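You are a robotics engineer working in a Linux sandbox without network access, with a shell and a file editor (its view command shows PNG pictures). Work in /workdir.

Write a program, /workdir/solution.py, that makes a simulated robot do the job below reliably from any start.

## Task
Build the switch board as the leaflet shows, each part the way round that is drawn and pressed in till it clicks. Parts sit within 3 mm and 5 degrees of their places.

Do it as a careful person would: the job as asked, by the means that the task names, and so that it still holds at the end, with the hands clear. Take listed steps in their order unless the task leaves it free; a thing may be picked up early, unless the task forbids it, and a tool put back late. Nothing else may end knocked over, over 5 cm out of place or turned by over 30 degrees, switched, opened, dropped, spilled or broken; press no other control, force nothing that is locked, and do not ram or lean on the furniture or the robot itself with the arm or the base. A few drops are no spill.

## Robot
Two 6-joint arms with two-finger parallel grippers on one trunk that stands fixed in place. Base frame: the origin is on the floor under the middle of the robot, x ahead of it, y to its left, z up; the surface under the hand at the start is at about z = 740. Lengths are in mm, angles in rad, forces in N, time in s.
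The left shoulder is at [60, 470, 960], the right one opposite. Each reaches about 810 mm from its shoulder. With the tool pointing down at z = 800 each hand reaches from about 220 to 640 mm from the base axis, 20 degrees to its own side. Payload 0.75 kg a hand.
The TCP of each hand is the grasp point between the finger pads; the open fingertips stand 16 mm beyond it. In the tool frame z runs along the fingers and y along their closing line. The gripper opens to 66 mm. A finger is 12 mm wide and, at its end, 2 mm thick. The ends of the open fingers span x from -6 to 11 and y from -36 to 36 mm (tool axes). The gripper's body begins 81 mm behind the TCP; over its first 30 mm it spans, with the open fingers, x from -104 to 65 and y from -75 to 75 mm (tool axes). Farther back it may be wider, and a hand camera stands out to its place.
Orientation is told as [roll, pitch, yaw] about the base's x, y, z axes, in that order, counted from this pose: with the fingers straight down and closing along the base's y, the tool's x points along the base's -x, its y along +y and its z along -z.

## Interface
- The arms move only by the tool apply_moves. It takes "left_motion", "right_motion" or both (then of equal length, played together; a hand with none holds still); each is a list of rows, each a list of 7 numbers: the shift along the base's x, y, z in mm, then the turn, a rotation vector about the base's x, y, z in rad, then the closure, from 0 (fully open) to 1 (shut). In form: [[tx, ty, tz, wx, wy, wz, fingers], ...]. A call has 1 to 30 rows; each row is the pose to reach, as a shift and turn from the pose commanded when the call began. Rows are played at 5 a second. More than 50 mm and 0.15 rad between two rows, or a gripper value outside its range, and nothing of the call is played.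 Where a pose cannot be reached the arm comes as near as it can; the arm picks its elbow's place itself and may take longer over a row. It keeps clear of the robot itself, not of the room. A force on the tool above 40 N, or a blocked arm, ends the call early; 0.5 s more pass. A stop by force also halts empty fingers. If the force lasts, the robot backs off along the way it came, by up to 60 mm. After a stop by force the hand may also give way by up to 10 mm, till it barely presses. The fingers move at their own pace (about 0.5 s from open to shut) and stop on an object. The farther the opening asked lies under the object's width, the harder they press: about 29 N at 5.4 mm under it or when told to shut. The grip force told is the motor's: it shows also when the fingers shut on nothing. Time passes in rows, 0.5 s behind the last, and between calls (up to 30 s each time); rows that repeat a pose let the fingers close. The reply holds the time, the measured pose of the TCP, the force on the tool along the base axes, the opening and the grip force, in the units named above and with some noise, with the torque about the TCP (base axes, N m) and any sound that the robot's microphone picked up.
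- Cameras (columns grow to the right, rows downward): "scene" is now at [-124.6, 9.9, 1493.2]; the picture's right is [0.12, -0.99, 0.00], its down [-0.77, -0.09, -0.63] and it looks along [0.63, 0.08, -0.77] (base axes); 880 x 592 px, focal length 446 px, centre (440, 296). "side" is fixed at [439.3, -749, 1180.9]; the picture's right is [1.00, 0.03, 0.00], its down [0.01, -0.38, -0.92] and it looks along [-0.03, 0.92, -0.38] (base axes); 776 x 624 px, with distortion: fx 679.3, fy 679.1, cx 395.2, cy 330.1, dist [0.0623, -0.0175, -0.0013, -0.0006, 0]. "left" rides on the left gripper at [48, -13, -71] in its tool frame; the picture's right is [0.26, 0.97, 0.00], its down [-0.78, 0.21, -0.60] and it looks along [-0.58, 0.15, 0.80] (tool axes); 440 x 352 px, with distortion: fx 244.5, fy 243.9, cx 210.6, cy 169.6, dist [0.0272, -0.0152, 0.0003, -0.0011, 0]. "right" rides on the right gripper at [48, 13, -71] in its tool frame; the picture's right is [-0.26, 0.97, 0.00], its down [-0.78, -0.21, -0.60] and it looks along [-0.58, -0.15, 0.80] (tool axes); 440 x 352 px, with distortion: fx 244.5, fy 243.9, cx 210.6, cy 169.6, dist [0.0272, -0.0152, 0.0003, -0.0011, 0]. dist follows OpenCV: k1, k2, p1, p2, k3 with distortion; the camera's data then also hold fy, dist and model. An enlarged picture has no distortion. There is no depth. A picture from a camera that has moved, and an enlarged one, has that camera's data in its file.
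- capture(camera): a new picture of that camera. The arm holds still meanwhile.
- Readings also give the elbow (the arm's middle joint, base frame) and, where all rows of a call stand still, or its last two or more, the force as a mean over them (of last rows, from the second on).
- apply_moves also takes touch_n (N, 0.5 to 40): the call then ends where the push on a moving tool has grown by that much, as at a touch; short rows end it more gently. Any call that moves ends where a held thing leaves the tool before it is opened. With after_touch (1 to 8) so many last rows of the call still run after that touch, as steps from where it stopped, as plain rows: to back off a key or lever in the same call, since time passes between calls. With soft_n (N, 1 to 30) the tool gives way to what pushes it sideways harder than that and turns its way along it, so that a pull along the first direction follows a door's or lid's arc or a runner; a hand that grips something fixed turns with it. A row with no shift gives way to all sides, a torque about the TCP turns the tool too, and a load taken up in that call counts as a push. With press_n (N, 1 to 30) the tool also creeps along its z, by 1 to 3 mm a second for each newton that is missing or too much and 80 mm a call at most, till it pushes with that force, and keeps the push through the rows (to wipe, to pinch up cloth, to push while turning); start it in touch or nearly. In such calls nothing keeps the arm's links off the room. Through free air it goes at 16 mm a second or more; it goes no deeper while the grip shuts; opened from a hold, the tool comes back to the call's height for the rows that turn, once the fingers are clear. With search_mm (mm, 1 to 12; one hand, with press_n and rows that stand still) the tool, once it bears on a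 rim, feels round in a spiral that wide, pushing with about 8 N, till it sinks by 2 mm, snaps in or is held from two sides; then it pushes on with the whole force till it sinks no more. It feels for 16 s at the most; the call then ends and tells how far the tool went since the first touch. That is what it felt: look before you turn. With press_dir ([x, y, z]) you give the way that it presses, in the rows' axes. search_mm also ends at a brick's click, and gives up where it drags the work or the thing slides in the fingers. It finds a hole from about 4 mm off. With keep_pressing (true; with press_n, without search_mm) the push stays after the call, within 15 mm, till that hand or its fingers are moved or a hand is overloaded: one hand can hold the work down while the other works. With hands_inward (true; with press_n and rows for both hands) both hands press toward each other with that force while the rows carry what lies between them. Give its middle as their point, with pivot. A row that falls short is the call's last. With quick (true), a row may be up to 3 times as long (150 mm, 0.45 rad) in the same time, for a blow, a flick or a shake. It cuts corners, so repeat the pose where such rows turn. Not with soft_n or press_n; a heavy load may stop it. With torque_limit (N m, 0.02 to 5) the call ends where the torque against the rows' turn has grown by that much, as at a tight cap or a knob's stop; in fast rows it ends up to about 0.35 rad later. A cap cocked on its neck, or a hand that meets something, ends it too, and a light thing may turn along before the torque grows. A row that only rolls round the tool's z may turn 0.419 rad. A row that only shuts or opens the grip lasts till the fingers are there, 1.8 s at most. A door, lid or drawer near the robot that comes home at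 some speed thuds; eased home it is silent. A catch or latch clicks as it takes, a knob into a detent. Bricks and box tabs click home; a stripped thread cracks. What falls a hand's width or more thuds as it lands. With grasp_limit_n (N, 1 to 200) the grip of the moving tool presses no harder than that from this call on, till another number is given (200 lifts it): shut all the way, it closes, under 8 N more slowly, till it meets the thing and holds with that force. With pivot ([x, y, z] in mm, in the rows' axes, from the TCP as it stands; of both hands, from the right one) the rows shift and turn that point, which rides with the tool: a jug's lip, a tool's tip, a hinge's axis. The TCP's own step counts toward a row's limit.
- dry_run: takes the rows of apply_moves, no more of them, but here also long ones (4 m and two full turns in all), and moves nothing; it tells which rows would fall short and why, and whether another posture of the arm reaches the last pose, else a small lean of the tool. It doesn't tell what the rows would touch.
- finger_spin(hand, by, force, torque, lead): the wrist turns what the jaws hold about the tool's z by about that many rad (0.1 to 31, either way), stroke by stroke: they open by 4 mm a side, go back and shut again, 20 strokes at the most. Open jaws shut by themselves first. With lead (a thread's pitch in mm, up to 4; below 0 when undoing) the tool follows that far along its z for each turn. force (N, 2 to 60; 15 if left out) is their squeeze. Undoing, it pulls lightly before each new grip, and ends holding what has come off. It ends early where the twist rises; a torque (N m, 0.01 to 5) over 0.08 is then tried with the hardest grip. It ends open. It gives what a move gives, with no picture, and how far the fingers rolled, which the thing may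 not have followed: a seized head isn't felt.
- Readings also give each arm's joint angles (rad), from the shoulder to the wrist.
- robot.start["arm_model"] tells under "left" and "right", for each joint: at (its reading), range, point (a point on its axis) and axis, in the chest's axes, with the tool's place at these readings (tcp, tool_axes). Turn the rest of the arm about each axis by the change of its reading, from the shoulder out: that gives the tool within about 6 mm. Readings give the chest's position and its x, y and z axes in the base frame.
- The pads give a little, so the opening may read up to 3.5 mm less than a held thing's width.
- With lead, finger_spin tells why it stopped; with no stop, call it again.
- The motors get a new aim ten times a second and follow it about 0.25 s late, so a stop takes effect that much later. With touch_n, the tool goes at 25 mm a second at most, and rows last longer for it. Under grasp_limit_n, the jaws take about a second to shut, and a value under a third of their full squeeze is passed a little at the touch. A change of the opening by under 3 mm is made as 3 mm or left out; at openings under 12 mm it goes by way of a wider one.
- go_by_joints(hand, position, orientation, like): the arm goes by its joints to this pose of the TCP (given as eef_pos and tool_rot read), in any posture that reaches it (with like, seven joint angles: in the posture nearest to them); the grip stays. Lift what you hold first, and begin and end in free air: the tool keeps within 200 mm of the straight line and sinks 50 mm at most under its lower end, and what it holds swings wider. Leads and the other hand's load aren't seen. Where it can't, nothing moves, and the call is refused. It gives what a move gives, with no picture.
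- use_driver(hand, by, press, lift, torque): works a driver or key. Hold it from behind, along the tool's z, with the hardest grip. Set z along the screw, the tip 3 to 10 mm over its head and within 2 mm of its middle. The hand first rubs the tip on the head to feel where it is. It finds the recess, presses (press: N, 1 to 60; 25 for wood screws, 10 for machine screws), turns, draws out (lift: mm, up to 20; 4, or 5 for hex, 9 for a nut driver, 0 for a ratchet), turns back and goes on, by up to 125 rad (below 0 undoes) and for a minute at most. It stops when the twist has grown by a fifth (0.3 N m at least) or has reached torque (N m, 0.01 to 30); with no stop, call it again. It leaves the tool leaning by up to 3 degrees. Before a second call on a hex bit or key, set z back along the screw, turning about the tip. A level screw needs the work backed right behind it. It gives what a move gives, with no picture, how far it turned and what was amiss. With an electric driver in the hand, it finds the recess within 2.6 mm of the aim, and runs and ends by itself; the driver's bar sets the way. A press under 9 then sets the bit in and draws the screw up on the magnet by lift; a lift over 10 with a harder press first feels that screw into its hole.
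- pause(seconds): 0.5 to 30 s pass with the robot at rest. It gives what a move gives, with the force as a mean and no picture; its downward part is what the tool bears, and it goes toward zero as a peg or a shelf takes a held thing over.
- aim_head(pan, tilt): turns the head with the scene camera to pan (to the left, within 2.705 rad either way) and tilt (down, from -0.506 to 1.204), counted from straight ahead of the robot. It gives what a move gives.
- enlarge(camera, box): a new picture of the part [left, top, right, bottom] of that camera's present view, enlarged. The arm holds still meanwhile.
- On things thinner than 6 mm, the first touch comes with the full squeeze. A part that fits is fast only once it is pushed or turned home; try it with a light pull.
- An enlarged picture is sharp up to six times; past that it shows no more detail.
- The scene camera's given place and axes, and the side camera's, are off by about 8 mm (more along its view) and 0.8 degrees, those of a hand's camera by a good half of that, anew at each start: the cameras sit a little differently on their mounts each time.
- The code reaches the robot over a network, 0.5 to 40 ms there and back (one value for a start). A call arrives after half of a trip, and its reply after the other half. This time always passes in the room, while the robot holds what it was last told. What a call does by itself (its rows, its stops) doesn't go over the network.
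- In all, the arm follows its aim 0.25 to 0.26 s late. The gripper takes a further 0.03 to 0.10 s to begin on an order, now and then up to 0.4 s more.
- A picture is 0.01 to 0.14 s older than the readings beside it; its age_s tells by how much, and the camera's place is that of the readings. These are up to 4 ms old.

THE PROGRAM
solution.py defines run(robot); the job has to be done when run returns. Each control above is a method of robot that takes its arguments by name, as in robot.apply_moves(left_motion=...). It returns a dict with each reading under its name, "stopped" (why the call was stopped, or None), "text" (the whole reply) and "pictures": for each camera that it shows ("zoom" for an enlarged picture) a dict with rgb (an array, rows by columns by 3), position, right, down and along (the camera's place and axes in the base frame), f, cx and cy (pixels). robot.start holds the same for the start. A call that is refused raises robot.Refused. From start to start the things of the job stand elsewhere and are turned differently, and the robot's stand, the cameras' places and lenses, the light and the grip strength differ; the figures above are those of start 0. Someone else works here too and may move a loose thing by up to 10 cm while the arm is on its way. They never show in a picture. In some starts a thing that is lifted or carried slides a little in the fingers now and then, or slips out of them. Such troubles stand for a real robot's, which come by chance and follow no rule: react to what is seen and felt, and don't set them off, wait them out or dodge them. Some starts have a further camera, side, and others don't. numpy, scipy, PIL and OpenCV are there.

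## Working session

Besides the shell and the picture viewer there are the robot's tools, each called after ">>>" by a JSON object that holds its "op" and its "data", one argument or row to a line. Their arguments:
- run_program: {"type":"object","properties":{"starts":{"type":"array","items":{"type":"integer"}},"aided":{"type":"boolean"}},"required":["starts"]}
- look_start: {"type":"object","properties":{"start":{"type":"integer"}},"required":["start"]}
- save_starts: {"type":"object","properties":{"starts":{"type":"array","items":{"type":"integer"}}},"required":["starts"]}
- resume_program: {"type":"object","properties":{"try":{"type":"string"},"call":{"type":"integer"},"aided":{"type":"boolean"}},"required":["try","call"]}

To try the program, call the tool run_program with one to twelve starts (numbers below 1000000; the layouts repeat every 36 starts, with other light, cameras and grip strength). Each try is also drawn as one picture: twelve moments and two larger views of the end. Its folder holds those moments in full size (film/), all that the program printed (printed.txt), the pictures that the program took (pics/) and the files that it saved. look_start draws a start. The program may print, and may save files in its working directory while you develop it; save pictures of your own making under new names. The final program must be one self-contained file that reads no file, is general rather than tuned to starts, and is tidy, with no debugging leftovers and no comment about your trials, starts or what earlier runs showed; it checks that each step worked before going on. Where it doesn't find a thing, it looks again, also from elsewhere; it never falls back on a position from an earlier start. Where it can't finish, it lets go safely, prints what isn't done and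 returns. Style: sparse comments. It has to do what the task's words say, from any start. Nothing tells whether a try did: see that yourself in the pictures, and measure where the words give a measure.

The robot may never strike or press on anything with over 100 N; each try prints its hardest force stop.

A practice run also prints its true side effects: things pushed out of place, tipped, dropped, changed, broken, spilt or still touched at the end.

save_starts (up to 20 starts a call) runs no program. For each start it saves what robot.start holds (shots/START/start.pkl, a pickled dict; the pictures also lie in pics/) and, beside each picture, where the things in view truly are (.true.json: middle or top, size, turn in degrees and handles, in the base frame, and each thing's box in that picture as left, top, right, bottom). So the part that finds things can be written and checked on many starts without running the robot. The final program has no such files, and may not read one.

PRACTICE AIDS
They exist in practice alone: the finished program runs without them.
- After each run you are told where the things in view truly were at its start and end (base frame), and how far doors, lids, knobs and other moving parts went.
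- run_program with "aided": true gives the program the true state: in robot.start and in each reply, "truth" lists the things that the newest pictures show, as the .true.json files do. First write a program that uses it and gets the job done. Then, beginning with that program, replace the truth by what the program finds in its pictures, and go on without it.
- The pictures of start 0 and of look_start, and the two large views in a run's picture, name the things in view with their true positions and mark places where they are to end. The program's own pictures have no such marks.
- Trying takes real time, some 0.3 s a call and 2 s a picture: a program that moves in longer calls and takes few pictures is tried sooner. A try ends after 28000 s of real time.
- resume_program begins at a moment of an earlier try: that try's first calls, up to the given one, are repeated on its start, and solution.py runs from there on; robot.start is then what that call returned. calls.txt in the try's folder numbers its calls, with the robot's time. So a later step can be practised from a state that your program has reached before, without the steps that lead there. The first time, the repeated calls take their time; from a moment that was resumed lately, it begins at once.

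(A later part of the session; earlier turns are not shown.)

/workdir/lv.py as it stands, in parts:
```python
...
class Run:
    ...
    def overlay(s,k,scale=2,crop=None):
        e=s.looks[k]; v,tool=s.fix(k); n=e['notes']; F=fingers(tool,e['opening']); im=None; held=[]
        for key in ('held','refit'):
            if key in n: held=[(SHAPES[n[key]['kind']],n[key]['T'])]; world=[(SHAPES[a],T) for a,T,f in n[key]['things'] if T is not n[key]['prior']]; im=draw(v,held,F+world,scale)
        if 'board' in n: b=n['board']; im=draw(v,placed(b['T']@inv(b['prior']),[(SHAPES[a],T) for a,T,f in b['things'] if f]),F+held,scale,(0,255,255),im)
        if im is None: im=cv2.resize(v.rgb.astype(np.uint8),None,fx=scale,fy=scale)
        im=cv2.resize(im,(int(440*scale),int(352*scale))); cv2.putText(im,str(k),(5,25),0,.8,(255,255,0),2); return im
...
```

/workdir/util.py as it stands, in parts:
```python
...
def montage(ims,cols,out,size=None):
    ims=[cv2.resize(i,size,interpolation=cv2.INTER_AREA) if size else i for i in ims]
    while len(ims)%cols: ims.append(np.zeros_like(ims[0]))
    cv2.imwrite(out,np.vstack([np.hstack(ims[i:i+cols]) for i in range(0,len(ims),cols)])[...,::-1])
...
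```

View /workdir/runs/020_start33/film.png

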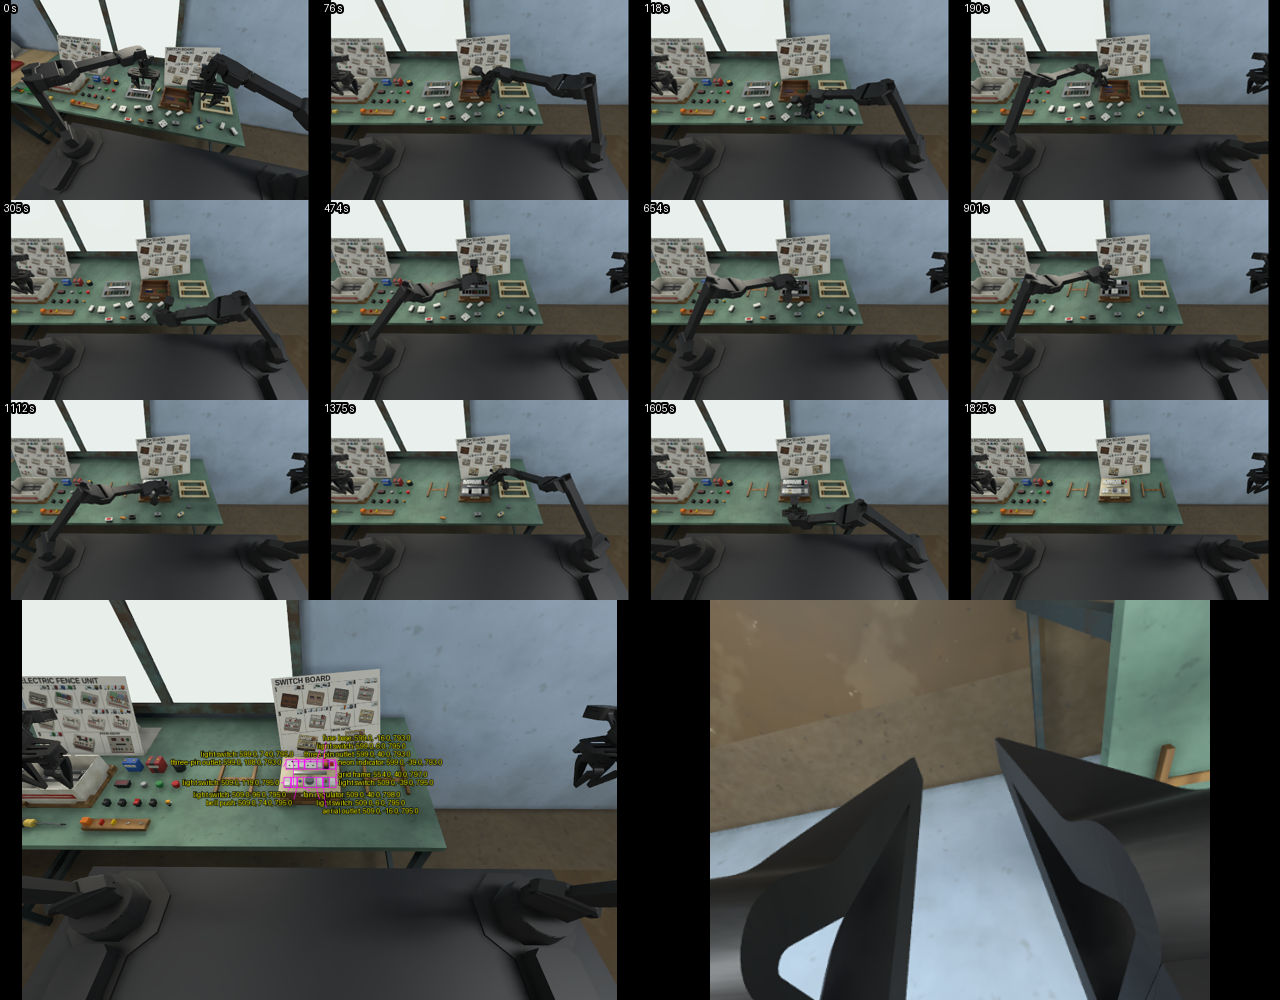

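```bash
cd /workdir && python brief.py 020 10 22 | cut -c1-330
```

```text
== 10
83 neutral link R w50 t-15 s106,58 stage
126 neutral link L w50 t30 s102,7 !SETBACK the neutral link has shifted too far in the fingers
188 neutral link L w50 t30 s105,10 !SETBACK the neutral link has shifted too far in the fingers
247 neutral link L w50 t30 s106,10 (held 0.4 [2.3, -0.0, 2.3, 1.3, 3.4, -0.0]) |z2.1 P40 snap18
324 earth link L w51 t-44 s35,0 !SETBACK the earth link is not where it was
354 earth link R w50 t-30 s64,50 stage
403 earth link L w51 t-44 s141,1 (held 0.39 [0.6, -0.2, 1.0, 1.5, 4.0, 0.3]) |z3.1 P44 snap18
492 frame L w11 t0 s76,75 stage
539 frame L w18 t40 s81,40 !SETBACK the frame is not where it was
555 frame L w18 t40 s93,40 |z2.1 P40 snap21
631 outlet L w44 t30 s25,111 stage
670 outlet L w44 t62 s53,5 |z6.1 P48 snap15
734 outlet R w44 t-30 s152,46 stage
775 outlet L w44 t48 s89,31 |z6.6 P40 snap15
848 regulator L w44 t40 s104,35 |z6.1 P30 snap15
919 switch L w22 t48 s233,19 |z9.8 P44 snap15
987 switch R w49 t62 s140,4 !SETBACK stopped in row 13 (right hand): the held thing left the tool; the commanded pose is now the measured one
1032 switch R w22 t-30 s58,63 stage
1047 switch R w22 t-30 s43,63 stage (held 0.57 [-2.0, 0.3, 1.2, -1.5, -3.3, 0.2])
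1083 switch R w49 t62 s123,5 (held 0.57 [3.1, 0.1, -2.7, 0.1, 0.5, -0.2]) |z16.7 !SETBACK the switch has shifted too far in the fingers thud, thud, thud
1153 switch L w22 t0 s96,70 stage
1195 switch R w49 t62 s48,5 (held 0.53 [3.0, -0.2, -2.6, 0.2, 1.0, -0.9]) (held 0.62 [-0.8, 0.7, 2.1, -1.0, 6.9, -1.7]) |z14.6 !SETBACK the switch has shifted too far in the fingers (held 0.51 [1.6, -0.1, -2.7, 0.4, -4.1, 0.2])
1287 switch R w49 t62 s46,4 (held 0.53 [3.3, -0.4, -2.6, 0.8, 0.7, -0.7]) !SETBACK stopped in row 2 (right hand): the held thing left the tool; the commanded pose is now the measured one
1360 switch L w44 t48 s173,49 |z8.7 P30 snap12
1440 switch L w44 t30 s67,41 |z6.8 P30 snap15
1508 switch R w22 t55 s53,24 |z17.5 |z17.9 |z17.2 |z6.9 P40 snap15
1654 switch L w44 t15 s67,49 stage
1700 switch R w22 t40 s60,44 |z13.4 P30 snap12
1777 fuse base R w49 t55 s48,11 |z18. (held 0.52 [-1.3, 0.8, 2.9, 1.0, 0.8, -3.8]) |z9.7 P48
1861 fuse base R w50 t62 s13,6 !SETBACK stopped in row 3 (right hand): the held thing left the tool; the commanded pose is now the measured one !SETBACK no grip takes the fuse base to its place
1909 neon L w22 t-15 s128,66 stage !not done: ['switch', 'fuse base', 'neon', 'aerial outlet', 'bell push', 'fuse carrier', 'knob', 'cover'] 0
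== 22
82 neutral link R w14 t30 s299,44 stage
117 neutral link L w14 t40 s93,20 |z7.3 |z7.4 |z1.4 P30 snap21
237 earth link L w14 t0 s118,145 stage
285 earth link R w14 t40 s51,30 (held 0.29 [-0.8, -0.3, -0.6, 0.2, 0.3, -0.2]) |z2.5 P30 P30 snap21
390 frame L w11 t0 s58,62 stage
436 frame L w11 t48 s65,36 !SETBACK the frame is not where it was
452 frame L w11 t48 s63,36 |z1.6 P40 snap !SETBACK stopped in row 3 (left hand): the force on the tool passed its limit at 40 N (the readings are from after the stop); the commanded pose is now the measured one P40 !SETBACK stopped in row 3 (right hand): the force on the tool passed its limit at 40 N (the readings are from after
617 outlet R w44 t-48 s154,12 |z7. P44 snap15
671 outlet L w44 t48 s246,39 |z8.3 P40 snap18
756 regulator L w44 t40 s190,39 |z6.4 P30 snap18
828 switch L w22 t48 s39,21 |z9.1 P44 snap12
897 switch R w22 t48 s54,28 |z8.1 P40 snap15
979 switch L w44 t30 s159,55 |z7.8 P30 snap12
1062 switch L w44 t15 s76,38 |z6.7 P15 P15 snap12
1139 switch R w44 t30 s124,54 |z6.3 P30 P30 snap12
1242 switch L w44 t15 s36,83 stage
1280 switch R w22 t15 s68,56 |z4.8 P15 snap15
1347 fuse base R w44 t55 s62,11 (held 0.69 [1.5, 0.4, -1.0, -2.6, 3.8, -2.3]) |z16.5 |z27.1 |z26.7 |z27.4 |z16.4 |z17. !SETBACK the fuse base does not go in
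1504 fuse base R w44 t55 s52,11 (held 0.7 [1.6, 0.1, -1.3, -1.5, 4.8, -1.2]) |z16.7 |z16. |z16.4 |z15.8 |z16.6 |z16.2 !SETBACK the fuse base does not go in
1680 fuse base R w22 t48 s159,45 |z11.
1725 neon L w22 t-15 s182,54 stage
1765 neon R w44 t55 s74,19 |z17.1 |z12.6 P30 snap12
1864 aerial outlet R w44 t15 s110,36 |z7.9 P15 snap15
1925 bell push R w44 t40 s207,29 |z7.5 !not done: ['fuse base', 'bell push', 'fuse carrier', 'knob', 'cover'] 0
```

```bash
cd /workdir && python brief.py 020 14 31 32 33 34 35 | cut -c1-230 | sed 's/stopped in row . (\(.\)[a-z]* hand): the force on the tool passed its limit at 40 N (the readings are from after the stop); the commanded pose is now the measured one/40N\1/g' | grep -v "stage$"
```

```text
== 14
122 neutral link L w50 t30 s67,44 |z1.8 P30 snap18
193 earth link L w52 t-40 s249,26 (held 0.35 [0.3, 0.0, 0.8, -0.5, 3.8, 0.0]) |z4.1 P40 snap15
313 frame L w11 t48 s59,20 |z1.9 P30
357 frame L w11 t-48 s20,28 |z1.8 P40 P40 !SETBACK 40Nl
464 frame L w18 t-30 s36,50 |z2.3 P40 snap24
573 outlet L w44 t55 s50,26 (held 0.56 [0.7, -0.0, 1.0, 0.6, 2.8, 0.1]) |z5.5 P44 snap15
647 outlet L w44 t0 s83,126 stage !SETBACK the outlet is not where it was
662 outlet L w44 t0 s114,126 stage (held 0.84 [-0.3, -0.0, 3.7, 0.3, 0.0, -0.1])
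701 outlet L w44 t40 s65,46 |z7.2 P40 snap15
774 regulator L w44 t30 s111,51 |z7.3 P30 snap18
840 switch L w22 t40 s113,27 |z8.3 P40 snap12
913 switch L w22 t55 s78,15 (held 0.72 [-0.5, 0.1, -0.7, -0.5, -3.8, -0.0]) |z13.2 P48 snap12
990 switch L w22 t15 s82,48 |z7.5 P15 snap15
1071 switch L w44 t15 s109,42 |z7.8 P15 snap12
1181 switch L w22 t40 s72,49 (held 0.69 [1.8, 0.1, 1.5, -0.4, 3.7, -0.1]) |z7.7 P30 snap18
1310 switch L w22 t55 s81,31 |z7.5 P40 snap15
1387 fuse base L w22 t15 s65,177 stage (held 0.77 [0.6, 0.0, 3.8, 0.0, -0.9, -0.0])
1427 fuse base L w50 t55 s89,4 (held 0.82 [-0.1, 0.1, -0.2, -0.4, -2.7, -1.0]) |z9.4 P48 snap15
1502 neon L w49 t55 s84,2 !SETBACK the fingers missed the neon
1534 neon L w49 t55 s240,1 !SETBACK the fingers missed the neon
1607 neon L w49 t55 s73,1 |z18. |z17.5 |z10.1 P55 snap12
1770 aerial outlet L w44 t48 s90,23 |z7.4 P40 snap12
1895 bell push L w44 t30 s59,44 |z7.9 P30 snap15 !not done: ['fuse carrier', 'knob', 'cover'] 0
== 31
119 neutral link L w50 t30 s56,43 |z2.1 P30 P30 snap21
229 earth link L w52 t-40 s26,25 (held 0.38 [0.1, 0.0, 1.1, 0.0, 2.6, -0.1]) |z1.6 P40 snap15
309 frame L w18 t-15 s100,31 |z2.1 P40 snap24
390 outlet L w44 t55 s143,29 (held 0.65 [6.6, -0.3, 0.8, 0.0, 39.7, -0.7]) |z5.8 !SETBACK the outlet has shifted too far in the fingers (held 0.75 [-4.7, 0.2, -1.6, 0.3, -32.7, 0.6])
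456 outlet L w44 t55 s137,29 |z6.9 P44 snap15
533 outlet L w44 t-40 s387,52 |z4.8 P40 snap21
607 regulator L w44 t40 s129,42 |z5.1 P30 snap24
686 switch L w22 t40 s63,29 |z7.9 P40 snap12
764 switch L w22 t55 s192,16 |z8.7 P48 snap12
827 switch L w22 t15 s81,49 |z5.3 P15 snap15
898 switch L w22 t40 s24,128 |z12.3 P15 snap12
1004 switch L w22 t40 s45,50 |z11.5 P30 snap12
1081 switch R w22 t48 s47,15 |z5.9 P40 snap18
1217 fuse base L w50 t55 s52,5 |z18. |z17.1 |z17.2 |z16.7 |z9.1 P48 !SETBACK stopped in row 3 (left hand): the force on the tool passed its limit at 40 N (the readings are from after the stop); the commanded pose is now the measur
1403 neon L w49 t55 s309,2 |z11.6 P55 snap15
1521 aerial outlet L w44 t48 s82,24 |z8.8 P40 snap15
1651 bell push L w44 t30 s49,45 |z17.4 |z12.6 P30 snap12
1743 fuse carrier L w14 t55 s78,-2 (held 0.69 [-0.2, 0.1, -3.1, -0.9, 1.2, -0.7]) |z8.5 |z2.2 P48 snap12
1824 knob L w29 t30 s73,68 |z2.2 P30 snap15
1893 cover R w19 t-48 s88,23 |z12.3 P30 snap21 !not done: [] 0
== 32
122 neutral link L w14 t40 s63,38 |z7.4 |z2.5 P30 snap15
220 earth link L w52 t-40 s342,24 |z2. P40 snap15
300 frame L w11 t-44 s69,32 |z2.3 P30 snap24
413 outlet L w44 t55 s74,30 |z5.3 P40 snap18
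531 outlet L w44 t30 s77,38 |z5.1 P30 snap15
607 regulator L w44 t30 s169,50 |z8.1 P30 snap18
679 switch L w22 t40 s108,36 |z9.5 P40 snap12
747 switch L w22 t55 s132,11 |z10.8 P44 snap8
818 switch L w22 t15 s130,59 |z8. P15 snap12
919 switch L w44 t15 s64,65 |z7.2 P15 snap15
986 switch R w22 t48 s154,37 |z18.1 |z23. |z17.9 |z12.7 P30 snap18
1117 switch R w22 t30 s98,48 |z17.1 |z14.2 P30 snap15
1202 fuse base R w50 t48 s106,30 |z8.6 P44 snap12
1285 neon R w22 t48 s82,20 |z9. P44 snap12
1359 aerial outlet L w44 t40 s176,33 |z12.6 P30 snap12
1476 bell push L w44 t30 s59,69 |z6.9 P15 snap15
1583 fuse carrier R w14 t55 s78,16 |z1.3 P48 snap12
1658 knob R w29 t40 s182,38 |z2.4 P40 snap15
1734 cover R w19 t40 s146,51 |z13.2 |z14.8 (held 0.46 [-0.9, 0.6, 0.9, 0.9, 5.8, 1.2]) |z8.9 |z12.1 (held 0.54 [0.3, -0.4, -0.1, -0.8, 2.8, -1.2]) |z13.9 |z12.5 !SETBACK the cover does not go in
1895 cover R w19 t-40 s142,52 |z10. P30 !SETBACK 40Nl !not done: ['cover'] 
== 33
120 neutral link L w14 t40 s71,31 (held 0.29 [-0.2, -0.0, -0.4, -0.1, 0.1, -0.2]) |z5.8 |z6.8 |z0.8 P30 snap15
281 earth link R w14 t40 s98,-2 |z4.8 P40 snap18
365 frame L w11 t-48 s66,25 |z2.7 P40 snap21
442 outlet L w44 t48 s286,25 |z7.2 P44 snap15
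521 outlet L w44 t30 s32,29 |z7.6 P30 snap18
598 regulator L w44 t30 s217,40 (held 0.62 [1.3, -0.1, 3.8, -0.0, 0.4, -0.1]) |z6.2 P30 snap12
669 switch L w22 t40 s79,29 |z9.1 P40 snap12
749 switch R w50 t55 s267,26 (held 0.7 [0.4, -0.0, 0.4, 0.4, -4.1, -0.2]) |z11.6 P48 snap15
828 switch L w22 t15 s53,50 |z10.8 P15 snap12
904 switch L w44 t15 s80,55 |z8.3 P15 snap8
965 switch R w22 t48 s88,38 |z8.5 P30 snap15
1042 switch L w44 t48 s238,21 |z5.7 P40 snap12
1118 fuse base R w22 t48 s26,12 |z12.9 pop !MEND frame P44 !MEND switch P48 snap12 P48 snap12
1284 neon R w22 t48 s92,21 |z16.2 |z10. P44 snap12
1381 aerial outlet R w44 t40 s92,49 |z9.4 P30 snap12
1463 bell push L w22 t30 s34,71 |z13.5 P30 snap12
1583 fuse carrier R w14 t55 s46,17 |z1.8 P48 snap12
1651 knob R w29 t40 s81,46 |z2.1 !SETBACK a pose was out of reach P30 snap18
1741 cover R w19 t40 s143,49 |z8.5 P30 snap24 !not done: [] 0
== 34
116 neutral link L w14 t40 s51,14 |z6.8 |z2.1 P30 snap21
263 earth link R w14 t40 s75,24 |z2.5 P30 snap18
386 frame L w18 t-30 s69,40 |z2. P40 snap21
489 outlet R w44 t55 s65,10 |z7.8 P48 snap15
599 outlet L w44 t48 s59,37 |z6.7 P40 snap15
664 regulator L w44 t40 s177,27 |z3.7 P30 snap12
739 switch L w22 t-48 s242,20 |z10.1 P40 snap12
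809 switch R w22 t48 s96,22 |z7.7 P44 snap12
892 switch L w44 t30 s137,50 |z6.1 P30 snap18
969 switch L w44 t30 s40,63 |z6.8 P15 snap18
1038 switch R w22 t30 s51,51 |z9.1 P30 snap8
1120 switch R w22 t40 s45,104 |z15.4 P15 P15 P15 snap12
1231 fuse base R w22 t48 s180,39 |z14.2 P48 snap15
1339 neon R w22 t40 s51,43 |z9.9 P40 snap12
1454 aerial outlet R w44 t30 s60,60 |z12.3 P30 snap12
1531 bell push R w44 t48 s167,34 |z17.8 |z16. |z17.7 |z12.8 P40 snap12
1699 fuse carrier R w14 t48 s52,41 |z3.9 P40 snap18
1776 knob R w29 t30 s97,57 |z3. P30 snap12
1850 cover R w44 t-40 s72,18 |z9.7 P48 P40 P40 !SETBACK 40Nr !not done: ['
== 35
84 neutral link L w50 t30 s76,14 |z1.4 P30 snap15
208 earth link R w14 t40 s66,22 |z2.1 P30 snap15
287 frame L w11 t48 s58,31 |z5.6 |z2.2 P40 P40 snap !SETBACK 40Nl P40 !SETB
542 outlet R w44 t55 s258,5 |z7.3 P48 snap15
610 outlet L w44 t48 s230,37 |z7.2 P40 snap18
679 regulator L w44 t48 s88,37 (held 0.6 [2.0, -0.0, 1.8, -0.2, 3.1, -0.3]) |z7.9 P30 snap18
751 switch L w22 t-48 s184,22 (held 0.67 [-0.2, -0.2, 1.5, 0.0, -3.7, -0.5]) |z6.6 P40 snap12
825 switch R w22 t48 s55,25 |z8. P40 snap15
913 switch L w22 t30 s87,58 !SETBACK the switch is not where it was
932 switch R w44 t55 s69,27 |z7.2 P40 snap8
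1001 switch L w44 t30 s65,65 |z7.7 P15 snap18
1082 switch R w44 t30 s103,48 (held 0.78 [1.7, 0.0, 4.0, -0.5, 0.9, 0.1]) |z16.5 |z7.5 P30 snap12
1176 switch L w22 t-15 s232,69 stage (held 0.59 [-1.2, -0.1, 5.1, 0.5, 0.8, 0.2])
1224 switch R w22 t15 s81,52 |z6.8 P15 snap18
1291 fuse base R w22 t40 s66,29 |z10.6 P44 snap21
1363 neon R w22 t40 s95,45 |z9.2 P30 snap15
1437 aerial outlet R w22 t30 s33,71 |z13.3 P30 snap12
1504 bell push L w22 t30 s34,40 |z12.8 P30 snap15
1623 fuse carrier R w14 t48 s86,43 |z2.1 P40 snap21
1708 knob R w29 t30 s133,59 |z2.5 P30 snap15
1785 cover R w44 t-40 s70,19 (held 0.77 [-0.1, 0.0, 1.1, -0.0, -4.3, -0.6]) |z7.2 |z9.3 P44 snap21 !not done: [] 0
```

```bash
cd /workdir && cat lv.py; awk '/CARRY switch.* t 987/,/CARRY switch.* t 1360/' runs/020_start10/printed.txt | grep -v "sink\|locate" | cut -c1-150
```

```text
from bundle import *
from job import *
import glob,time
np.set_printoptions(precision=1)
class Run:
    def __init__(s,name):
        s.L=pickle.load(open(f'runs/{name}/log.pkl','rb')); files=sorted(glob.glob(f'runs/{name}/pics/*_zoom.png'),key=lambda f:int(f.split('/')[-1].split('_')[0]))
        s.looks=[e for e in s.L if 'pic' in e]
        if len(files)!=len(s.looks): print('pics',len(files),'looks',len(s.looks))
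        for k,(e,f) in enumerate(zip(s.looks,files)): e['file']=f
        for k,e in enumerate(s.looks): e['k']=k
        for e in s.L:
            if 'pic' in e: last=e; e['notes']={}
            elif 'note' in e: last['notes'][e['note']]=e
    def view(s,k):
        e=s.looks[k]; p=e['pic']
        v=View(dict(p,rgb=cv2.imdecode(p['rgb'],1)) if isinstance(p,dict) else load(e['file']))
        if 'T' in e: v.T=e['T']; mask(v,fingers(e['tool'],e['opening']),2)
        return v
    def fix(s,k):
        """view in the axes that its notes use"""
        e=s.looks[k]; v=s.view(k); tool=e.get('after',e['tool']); v.T=tool@inv(e['tool'])@v.T; return v,tool
    def overlay(s,k,scale=2,crop=None):
        e=s.looks[k]; v,tool=s.fix(k); n=e['notes']; F=fingers(tool,e['opening']); im=None; held=[]
        for key in ('held','refit'):
            if key in n: held=[(SHAPES[n[key]['kind']],n[key]['T'])]; world=[(SHAPES[a],T) for a,T,f in n[key]['things'] if T is not n[key]['prior']]; im=draw(v,held,F+world,scale)
        if 'board' in n: b=n['board']; im=draw(v,placed(b['T']@inv(b['prior']),[(SHAPES[a],T) for a,T,f in b['things'] if f]),F+held,scale,(0,255,255),im)
        if im is None: im=cv2.resize(v.rgb.astype(np.uint8),None,fx=scale,fy=scale)
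        im=cv2.resize(im,(int(440*scale),int(352*scale))); cv2.putText(im,str(k),(5,25),0,.8,(255,255,0),2); return im
    def find(s,kind,note='board'): return [e['k'] for e in s.looks if note in e['notes'] and any(n.get('kind')==kind for n in e['notes'].values())]
CARRY switch right cost 7.22 w 49 tilt 62 tip [ 4.  6. 25.] spare 140,4 FINAL t 987.4
 fit switch 0.62 [ 1.6 -0.4 -1.4  0.7 -0.6  1.5]
 at grip [-0.5  0.3 -0.3 -0.   0.1 -0.1]
 opening 48.0 of 49.0
SETBACK stopped in row 13 (right hand): the held thing left the tool; the commanded pose is now the measured one
the switch has left the fingers
survey: missing [] box [599.  21.]
CARRY switch right cost 8.10 w 22 tilt -30 tip [ 0.  0. 24.] spare 58,63 stage [ 394. -178.] t 1032.7
 fit switch 0.67 [-2.6 10.4  9.2  5.7  4.1  0.6]
CARRY switch right cost 8.10 w 22 tilt -30 tip [ 0.  0. 24.] spare 43,63 stage [ 394. -178.] t 1047.5
 fit switch 0.72 [ 3.8  0.5  1.4  0.9 -9.5 -0.3]
 at grip [ 2.3 -0.7  1.4  0.4 -0.9  0.1]
 opening 20.7 of 21.8
  held 0.57 [-2.   0.3  1.2 -1.5 -3.3  0.2] open 20.7
 set down [-1.1 -0.4 -0.7  0.7 -0.2 -0.6]
CARRY switch right cost 6.98 w 49 tilt 62 tip [ 4.  6. 25.] spare 123,5 FINAL t 1083.2
 fit switch 0.61 [-0.  -0.   0.7 -0.9  0.4  1.1]
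 at grip [-0.4 -0.2 -0.7  0.2 -0.1  0.2]
 opening 47.0 of 49.0
  held 0.57 [ 3.1  0.1 -2.7  0.1  0.5 -0.2] open 47.0
  board 0.58 546 [-0.1  0.9  0.3  0.1 -0.   0.2]
  push 2.5 [ 1.   0.1 16.4  1.2 -0.7  0.1]
  push 4.5 [ 1.3  0.4 16.2  1.7 -0.8  0. ]
  push 0 [ 1.4  0.5 16.3  1.8 -0.8 -0. ]
  held 0.46 [ 1.8  0.3 -2.1  0.6  2.3 -0.8] open 47.0
  there (0, 0) [-0.5 -1.8 16.7 -0.6 -0.5 -0.1] low 9.1 False
SETBACK the switch has shifted too far in the fingers
    heard: thud, thud, thud
stopped in row 30 (right hand): the held thing left the tool; the commanded pose is now the measured one
survey: missing [] box [599.  21.]
CARRY switch left cost 8.14 w 22 tilt 0 tip [ 0.  0. 21.] spare 96,70 stage [394.  52.] t 1153.5
 fit switch 0.84 [-0.2 -0.3 -0.3 -0.4  0.2  0.3]
 at grip [ 1.5 -0.8  0.6 -0.3 -0.7 -0. ]
 opening 20.6 of 21.8
  held 0.63 [-0.7 -0.1  0.5  0.4  0.1 -0.5] open 20.6
 set down [-1.4  0.8 -0.5  0.5  0.5 -0.1]
CARRY switch right cost 7.13 w 49 tilt 62 tip [-4. -6. 25.] spare 48,5 FINAL t 1195.5
 fit switch 0.65 [-1.3 -0.9 -0.1 -0.5  0.5 -0.2]
 at grip [ 1.   0.4  0.4 -0.1 -0.   0. ]
 opening 47.9 of 49.0
  held 0.53 [ 3.  -0.2 -2.6  0.2  1.  -0.9] open 47.9
  board 0.59 550 [ 0.3 -0.6  0.2 -0.1  0.1  0.1]
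  push 2.5 [-0.6  0.3 13.6 -0.4 -0.1 -0.1]
  push 4.5 [-0.9  0.3 12.8 -0.3  0.  -0.3]
  push 0 [-0.7  0.2 12.9 -0.1  0.1 -0.3]
  held 0.62 [-0.8  0.7  2.1 -1.   6.9 -1.7] open 47.2
  there (0, 0) [-0.6  0.1 14.6  6.  -2.8  1.5] low 8.5 False
SETBACK the switch has shifted too far in the fingers
  held 0.51 [ 1.6 -0.1 -2.7  0.4 -4.1  0.2] open 47.2
 set down [ 0.6  0.3  1.   0.1 -0.1  0.4]
survey: missing [] box [599.  21.]
CARRY switch right cost 7.32 w 49 tilt 62 tip [-4. -6. 25.] spare 46,4 FINAL t 1287.8
 fit switch 0.64 [-0.2 -0.3 -0.2 -0.   0.   0.2]
 at grip [ 0.   0.3 -0.4 -0.8  0.4 -0.3]
 opening 48.0 of 49.0
  held 0.53 [ 3.3 -0.4 -2.6  0.8  0.7 -0.7] open 48.0
  board 0.58 544 [ 0.7 -0.5  0.3 -0.1  0.1  0.1]
SETBACK stopped in row 2 (right hand): the held thing left the tool; the commanded pose is now the measured one
STEP switch [-45.   56.2]
the switch has left the fingers
survey: missing [] box [599.  21.]
CARRY switch left cost 0.40 w 44 tilt 48 tip [ 0.  0. 25.] spare 173,49 FINAL t 1360.1
```

```bash
cd /workdir && export OMP_NUM_THREADS=1 OPENBLAS_NUM_THREADS=1 && cat > v1.py <<E
from lv import *
r=Run('020_start10')
ks=[e['k'] for e in r.looks if 1083<e.get('time',0)<1340 and 'held' in e['notes']]
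print([(k,r.looks[k]['time']) for k in ks])
montage([r.overlay(k,1) for k in ks],4,'tmp/m.png')
E
python v1.py
```

```text
[(138, 1115.8), (140, 1129.5), (151, 1182.5), (154, 1233.8), (156, 1250.4), (158, 1263.4), (169, 1327.0)]
```

View /workdir/tmp/m.png

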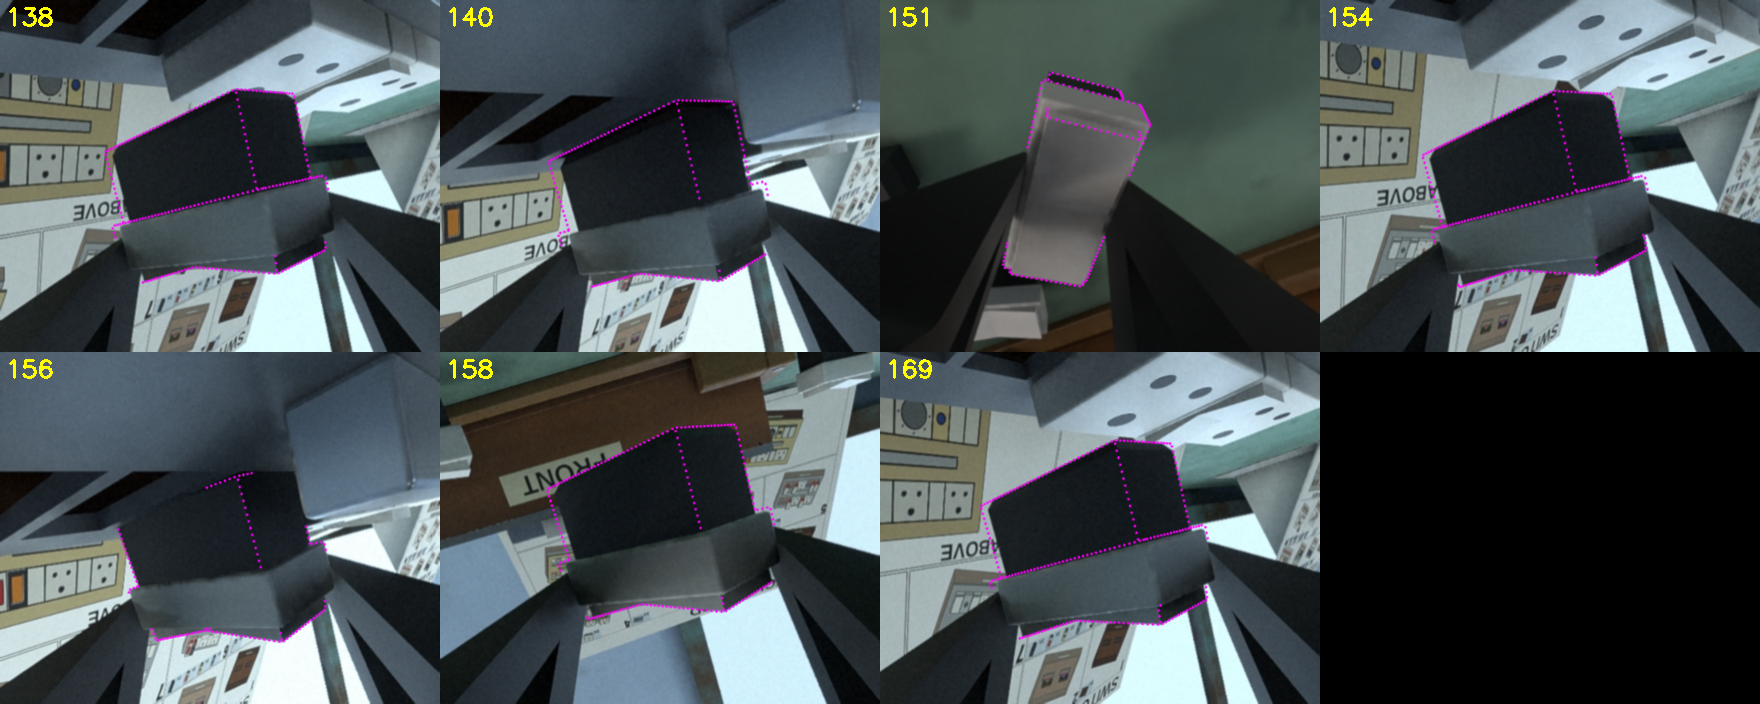

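```bash
cd /workdir && f(){ awk "/$2/,/$3/" runs/020_start$1/printed.txt | grep -v "sink\|locate\|at grip\|opening\|push [48] \|push 12" | cut -c1-130 | sed 's/  */ /g'; }; f 14 'CARRY frame.* t 313' 'CARRY outlet'; echo; f 34 'CARRY cover' 'MB'; f 32 'CARRY cover' 'MB'
```

```text
CARRY frame left cost 0.99 w 11 tilt 48 tip [ 0. 45. 6.] spare 59,20 FINAL t 313.3
 fit frame 0.66 [ 0. 0. -0.1 0.2 0. -0.1]
 held 0.7 [ 1.1 -0. -0.7 0.5 -0.1 0.1] open 11.0
 board 0.24 172 [ 1.6 0.6 1. 0.2 -0.1 -0. ]
 held 0.73 [ 1.1 -0. -0.7 0.4 -0. 0.1] open 11.0
 there (0, 0) [-0.2 0.5 1.9 -0.5 -1.2 -0.5] low 1.5 True
 press left tilt 30 spare 42
 fit frame 0.76 [ 8.3 6.9 -12.4 5.1 0.3 0.5]
CARRY frame left cost 1.22 w 11 tilt -48 tip [ 0. 45. 6.] spare 20,28 FINAL t 357.7
 fit frame 0.79 [ 0. -0.5 -0.7 -0.3 -0. -0.1]
 held 0.81 [ 1.7 -0. 0.7 0.1 0. -0.3] open 11.0
 board 0.31 146 [ 3.9 -0. 1.4 0.5 -0.3 0.8]
 held 0.82 [ 1.7 -0. 0.7 0.1 -0. -0.3] open 11.0
 there (0, 0) [ 0.4 -0.5 1.8 -0.6 -0.2 -0.9] low 1.5 True
 press left tilt 40 spare 62
 fit frame 0.84 [ 0.1 0. -0.1 0.2 -0.1 0.1]
 press left tilt 40 spare 57
 fit frame 0.64 [ 0.2 -0.2 0. 0.1 0.1 0.1]
 push 15 [-0.6 1.8 2.8 0.5 0. 0.5] [ 12.6 -10.5 17. ]
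 push 18 [-1. 2.5 2.9 0.8 0.2 0.5] [ 6. -5. 17.1]
 push 21 [-2.2 3.3 2.7 1.3 0.4 0.5] [ 1.2 -1.6 20.5]
SETBACK stopped in row 3 (left hand): the force on the tool passed its limit at 40 N (the readings are from after the stop); the c
survey: missing [] box [606. 79.]
CARRY frame left cost 1.21 w 18 tilt -30 tip [-74. 0. -1.] spare 36,50 FINAL t 464.5
 fit frame 0.73 [-0.3 -0.1 0.5 0.4 -0.9 0. ]
 held 0.82 [ 0.4 0.1 -0. -0.2 0.6 0.4] open 16.9
 board 0.4 160 [ 0.3 0.3 -0.6 0.2 -0. -0.1]
 push 2.5 [-1.1 0.3 6.4 -1. -1.6 0.1]
 push 4.5 [-0.9 0.2 3.5 -1.6 -2.3 0.2]
 push 0 [-0.8 0. 3.4 -1.7 -2.4 0.3]
 held 0.71 [ 0.2 0.1 0.1 -0.6 -0.4 0.3] open 17.2
 there (0, 0) [-0.9 0. 2.3 -0.7 -1.9 0.1] low 1.5 False
 press left tilt 40 spare 54
 fit frame 0.83 [-0.4 0.2 -0.1 0.1 -0.1 -0. ]
 push 15 [-0.4 0.7 2.3 0. 0.2 0.1] [-0.2 -0.7 16.7]
 push 18 [-0.4 0.7 2.3 0.1 0.1 -0. ] [11.6 -6.1 18.7]
 push 21 [-0.5 0.8 2.3 0. 0.2 0. ] [13.3 -6.1 20.4]
 heard: snap
 push 24 [-1.8 1.3 1.5 0.1 0.7 0. ] [11.1 -7.2 22.3]
STEP outlet [45. 0.]
CARRY outlet right cost 1.64 w 44 tilt -15 tip [ 0. 0. 22.] spare 109,53 stage [440. -26.] t 536.3

CARRY cover right cost 1.41 w 44 tilt -40 tip [ 0. -16. -0.] spare 72,18 FINAL t 1850.2
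 fit cover 0.86 [ 0.5 0.4 0.2 -0.2 0.1 -0. ]
 held 0.84 [-0.3 -0. 0.5 -0. 0. 0. ] open 42.7
 board 0.52 608 [-0.3 -0.1 0.4 -0.1 0. -0. ]
 held 0.79 [-0.6 0. 0.6 -0.1 -1.6 0.1] open 42.7
 there (0, 0) [-0.7 0.8 9.7 -1.6 -0.6 -0. ] low 9.6 True
 press right tilt 48 spare 48
 fit cover 0.75 [-0.7 1.1 5.6 -4.1 0.1 -0.1]
 press right tilt 40 spare 51
 fit cover 0.75 [-0.1 -0.3 -0.1 -0.1 -0. 0. ]
 press right tilt 40 spare 55
 fit cover 0.79 [ 1.1 -0.1 -7.1 3.9 0.2 -0.1]
 push 15 [-1.6 -0.3 1.1 -0. 0.4 -0.6] [12.9 14.9 18.1]
 push 18 [-1.7 -0.5 1. -0. 0.6 -0.7] [13.2 16.2 18.4]
 push 21 [-1.9 -0.8 1. -0. 0.6 -0.9] [12.3 14.8 22.4]
 push 24 [-2.2 -1.1 0.9 -0.1 0.7 -1.1] [16.8 20.1 22.6]
SETBACK stopped in row 3 (right hand): the force on the tool passed its limit at 40 N (the readings are from after the stop); the 
 
MB 434 cpu 202 t 1980.9
CARRY cover right cost 0.98 w 19 tilt 40 tip [-78. -15. -0.] spare 146,51 FINAL t 1734.3
 fit cover 0.73 [-0. -0.6 -0. 0.3 0.1 0. ]
 held 0.63 [ 0.4 0. -0.1 0.5 0.2 0.3] open 17.8
 board 0.43 490 [ 0.7 1.2 -0.1 0.4 -0.6 0. ]
 push 2.5 [ 0.6 0.9 13.5 -0.4 0.2 -0.2]
 push 4.5 [ 0.5 1.1 13.5 -0.3 0.3 -0.2]
 push 0 [ 0.7 1.4 13.6 -0.3 0.2 -0.2]
 held 0.55 [ 0.9 0. -0.2 0.3 1.4 0.4] open 17.8
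 there (0, 0) [ 0.2 2. 13.2 -1.4 0.3 -0.1] low 8.5 False
 board 0.37 439 [ 1.3 1. -0.4 0.3 -0.5 -0.4]
 push 2.5 [ 0.7 -0. 15.7 1.2 -1.4 0.2]
 push 4.5 [ 0.2 0.1 15.3 1.1 -1.5 0.4]
 push 0 [-0.3 0.5 14.6 1.1 -1.6 0.5]
 held 0.61 [ 0.1 -0.1 0.5 0.4 2.4 0.7] open 17.8
 there (0, 0) [-0.4 2. 14.8 0.1 -1.6 0.1] low 8.3 False
 board 0.38 580 [-0. 0.1 0.1 -0. -0.1 -0.2]
 push 2.5 [ 0. 1.6 9.8 1.8 -1.5 -0. ]
 push 4.5 [-0. 1.7 9.6 1.9 -1.5 0.1]
 push 0 [ 0.3 2. 10.1 2.1 -1.6 0.1]
 held 0.46 [-0.9 0.6 0.9 0.9 5.8 1.2] open 17.8
 there (1.3, 0) [-0.7 2.1 8.9 -3.6 -1.6 -1.5] low 8.3 False
 board 0.37 415 [ 0.3 0.7 0.2 0.1 -0.3 -0.3]
 push 2.5 [ 0.2 -0.5 12.1 0.4 0.1 0.5]
 push 4.5 [ 0.4 -0.3 11.4 0.4 -0.1 0.6]
 push 0 [ 0.5 -0.2 11.5 0.5 -0.1 0.5]
 held 0.51 [-0. -0.2 -0.1 0. 0.7 -0.1] open 17.8
 there (-1.3, 0) [-0.2 0.8 12.1 -0.2 -0.2 0.6] low 8.7 False
 board 0.41 434 [ 0.9 2.5 -0.4 0.3 -0.4 0.2]
 push 2.5 [-1. -1.2 15.9 1. -1.4 -0.4]
 push 4.5 [-1.6 -1.6 13.6 1. -1.5 -0.2]
 push 0 [-1.7 -1.6 13.6 1.3 -1.5 -0.1]
 held 0.54 [ 0.3 -0.4 -0.1 -0.8 2.8 -1.2] open 17.8
 there (0, 1.3) [-2.4 1. 13.9 -0.8 -1.9 1.2] low 8.8 False
 board 0.4 533 [ 0.5 1.7 -0. 0.2 -0.1 0.2]
 push 2.5 [ 1.9 -0.3 12.7 1. -0.9 -0.1]
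 push 4.5 [ 2. -0.5 12.6 1.3 -0.8 -0.2]
 push 0 [ 2.1 -0.3 12.6 1.4 -0.8 -0.2]
 held 0.52 [ 0.3 -0.2 -0. -0.2 1.3 0.2] open 17.8
 there (0, -1.3) [ 1.7 0.6 12.5 0.1 -0.6 -0.3] low 8.7 False
SETBACK the cover does not go in
 held 0.53 [ 0.4 -0.1 -0. -0.1 1. -0.1] open 17.8
 set down [-1.5 -0.1 -1.1 -0.5 0.6 -0.1]
survey: missing [] box [569. 33.]
CARRY cover right cost 1.03 w 19 tilt -40 tip [-78. -15. -0.] spare 142,52 FINAL t 1895.0
 fit cover 0.78 [ 0.1 0.3 -0.4 -0.3 0.8 -0. ]
 held 0.47 [-0.5 0.2 -0.3 -0.3 0. 0. ] open 17.8
 board 0.35 326 [-0.1 0.3 -0.1 0.3 0.1 0. ]
 held 0.5 [-0.4 0.1 -0.2 -0.3 -0. 0.1] open 17.8
 there (0, 0) [-0.2 0.9 10. 0.3 -0.8 0. ] low 9.1 True
 press left tilt 30 spare 50
 fit cover 0.74 [ 0.2 0.1 -0.5 -0. -0. -0.1]
 push 15 [-1.8 1.1 1.1 0.2 0.5 -0.1] [-2.7 2.8 13.7]
 push 18 [-1.9 1.3 0.8 0.3 0.6 0.2] [ 12.6 -11.7 18.3]
 push 21 [-2. 1.4 0.8 0.2 0.7 0.2] [11.7 -8.8 19.1]
SETBACK stopped in row 3 (left hand): the force on the tool passed its limit at 40 N (the readings are from after the stop); the c
 
MB 380 cpu 236 t 1976.6
```

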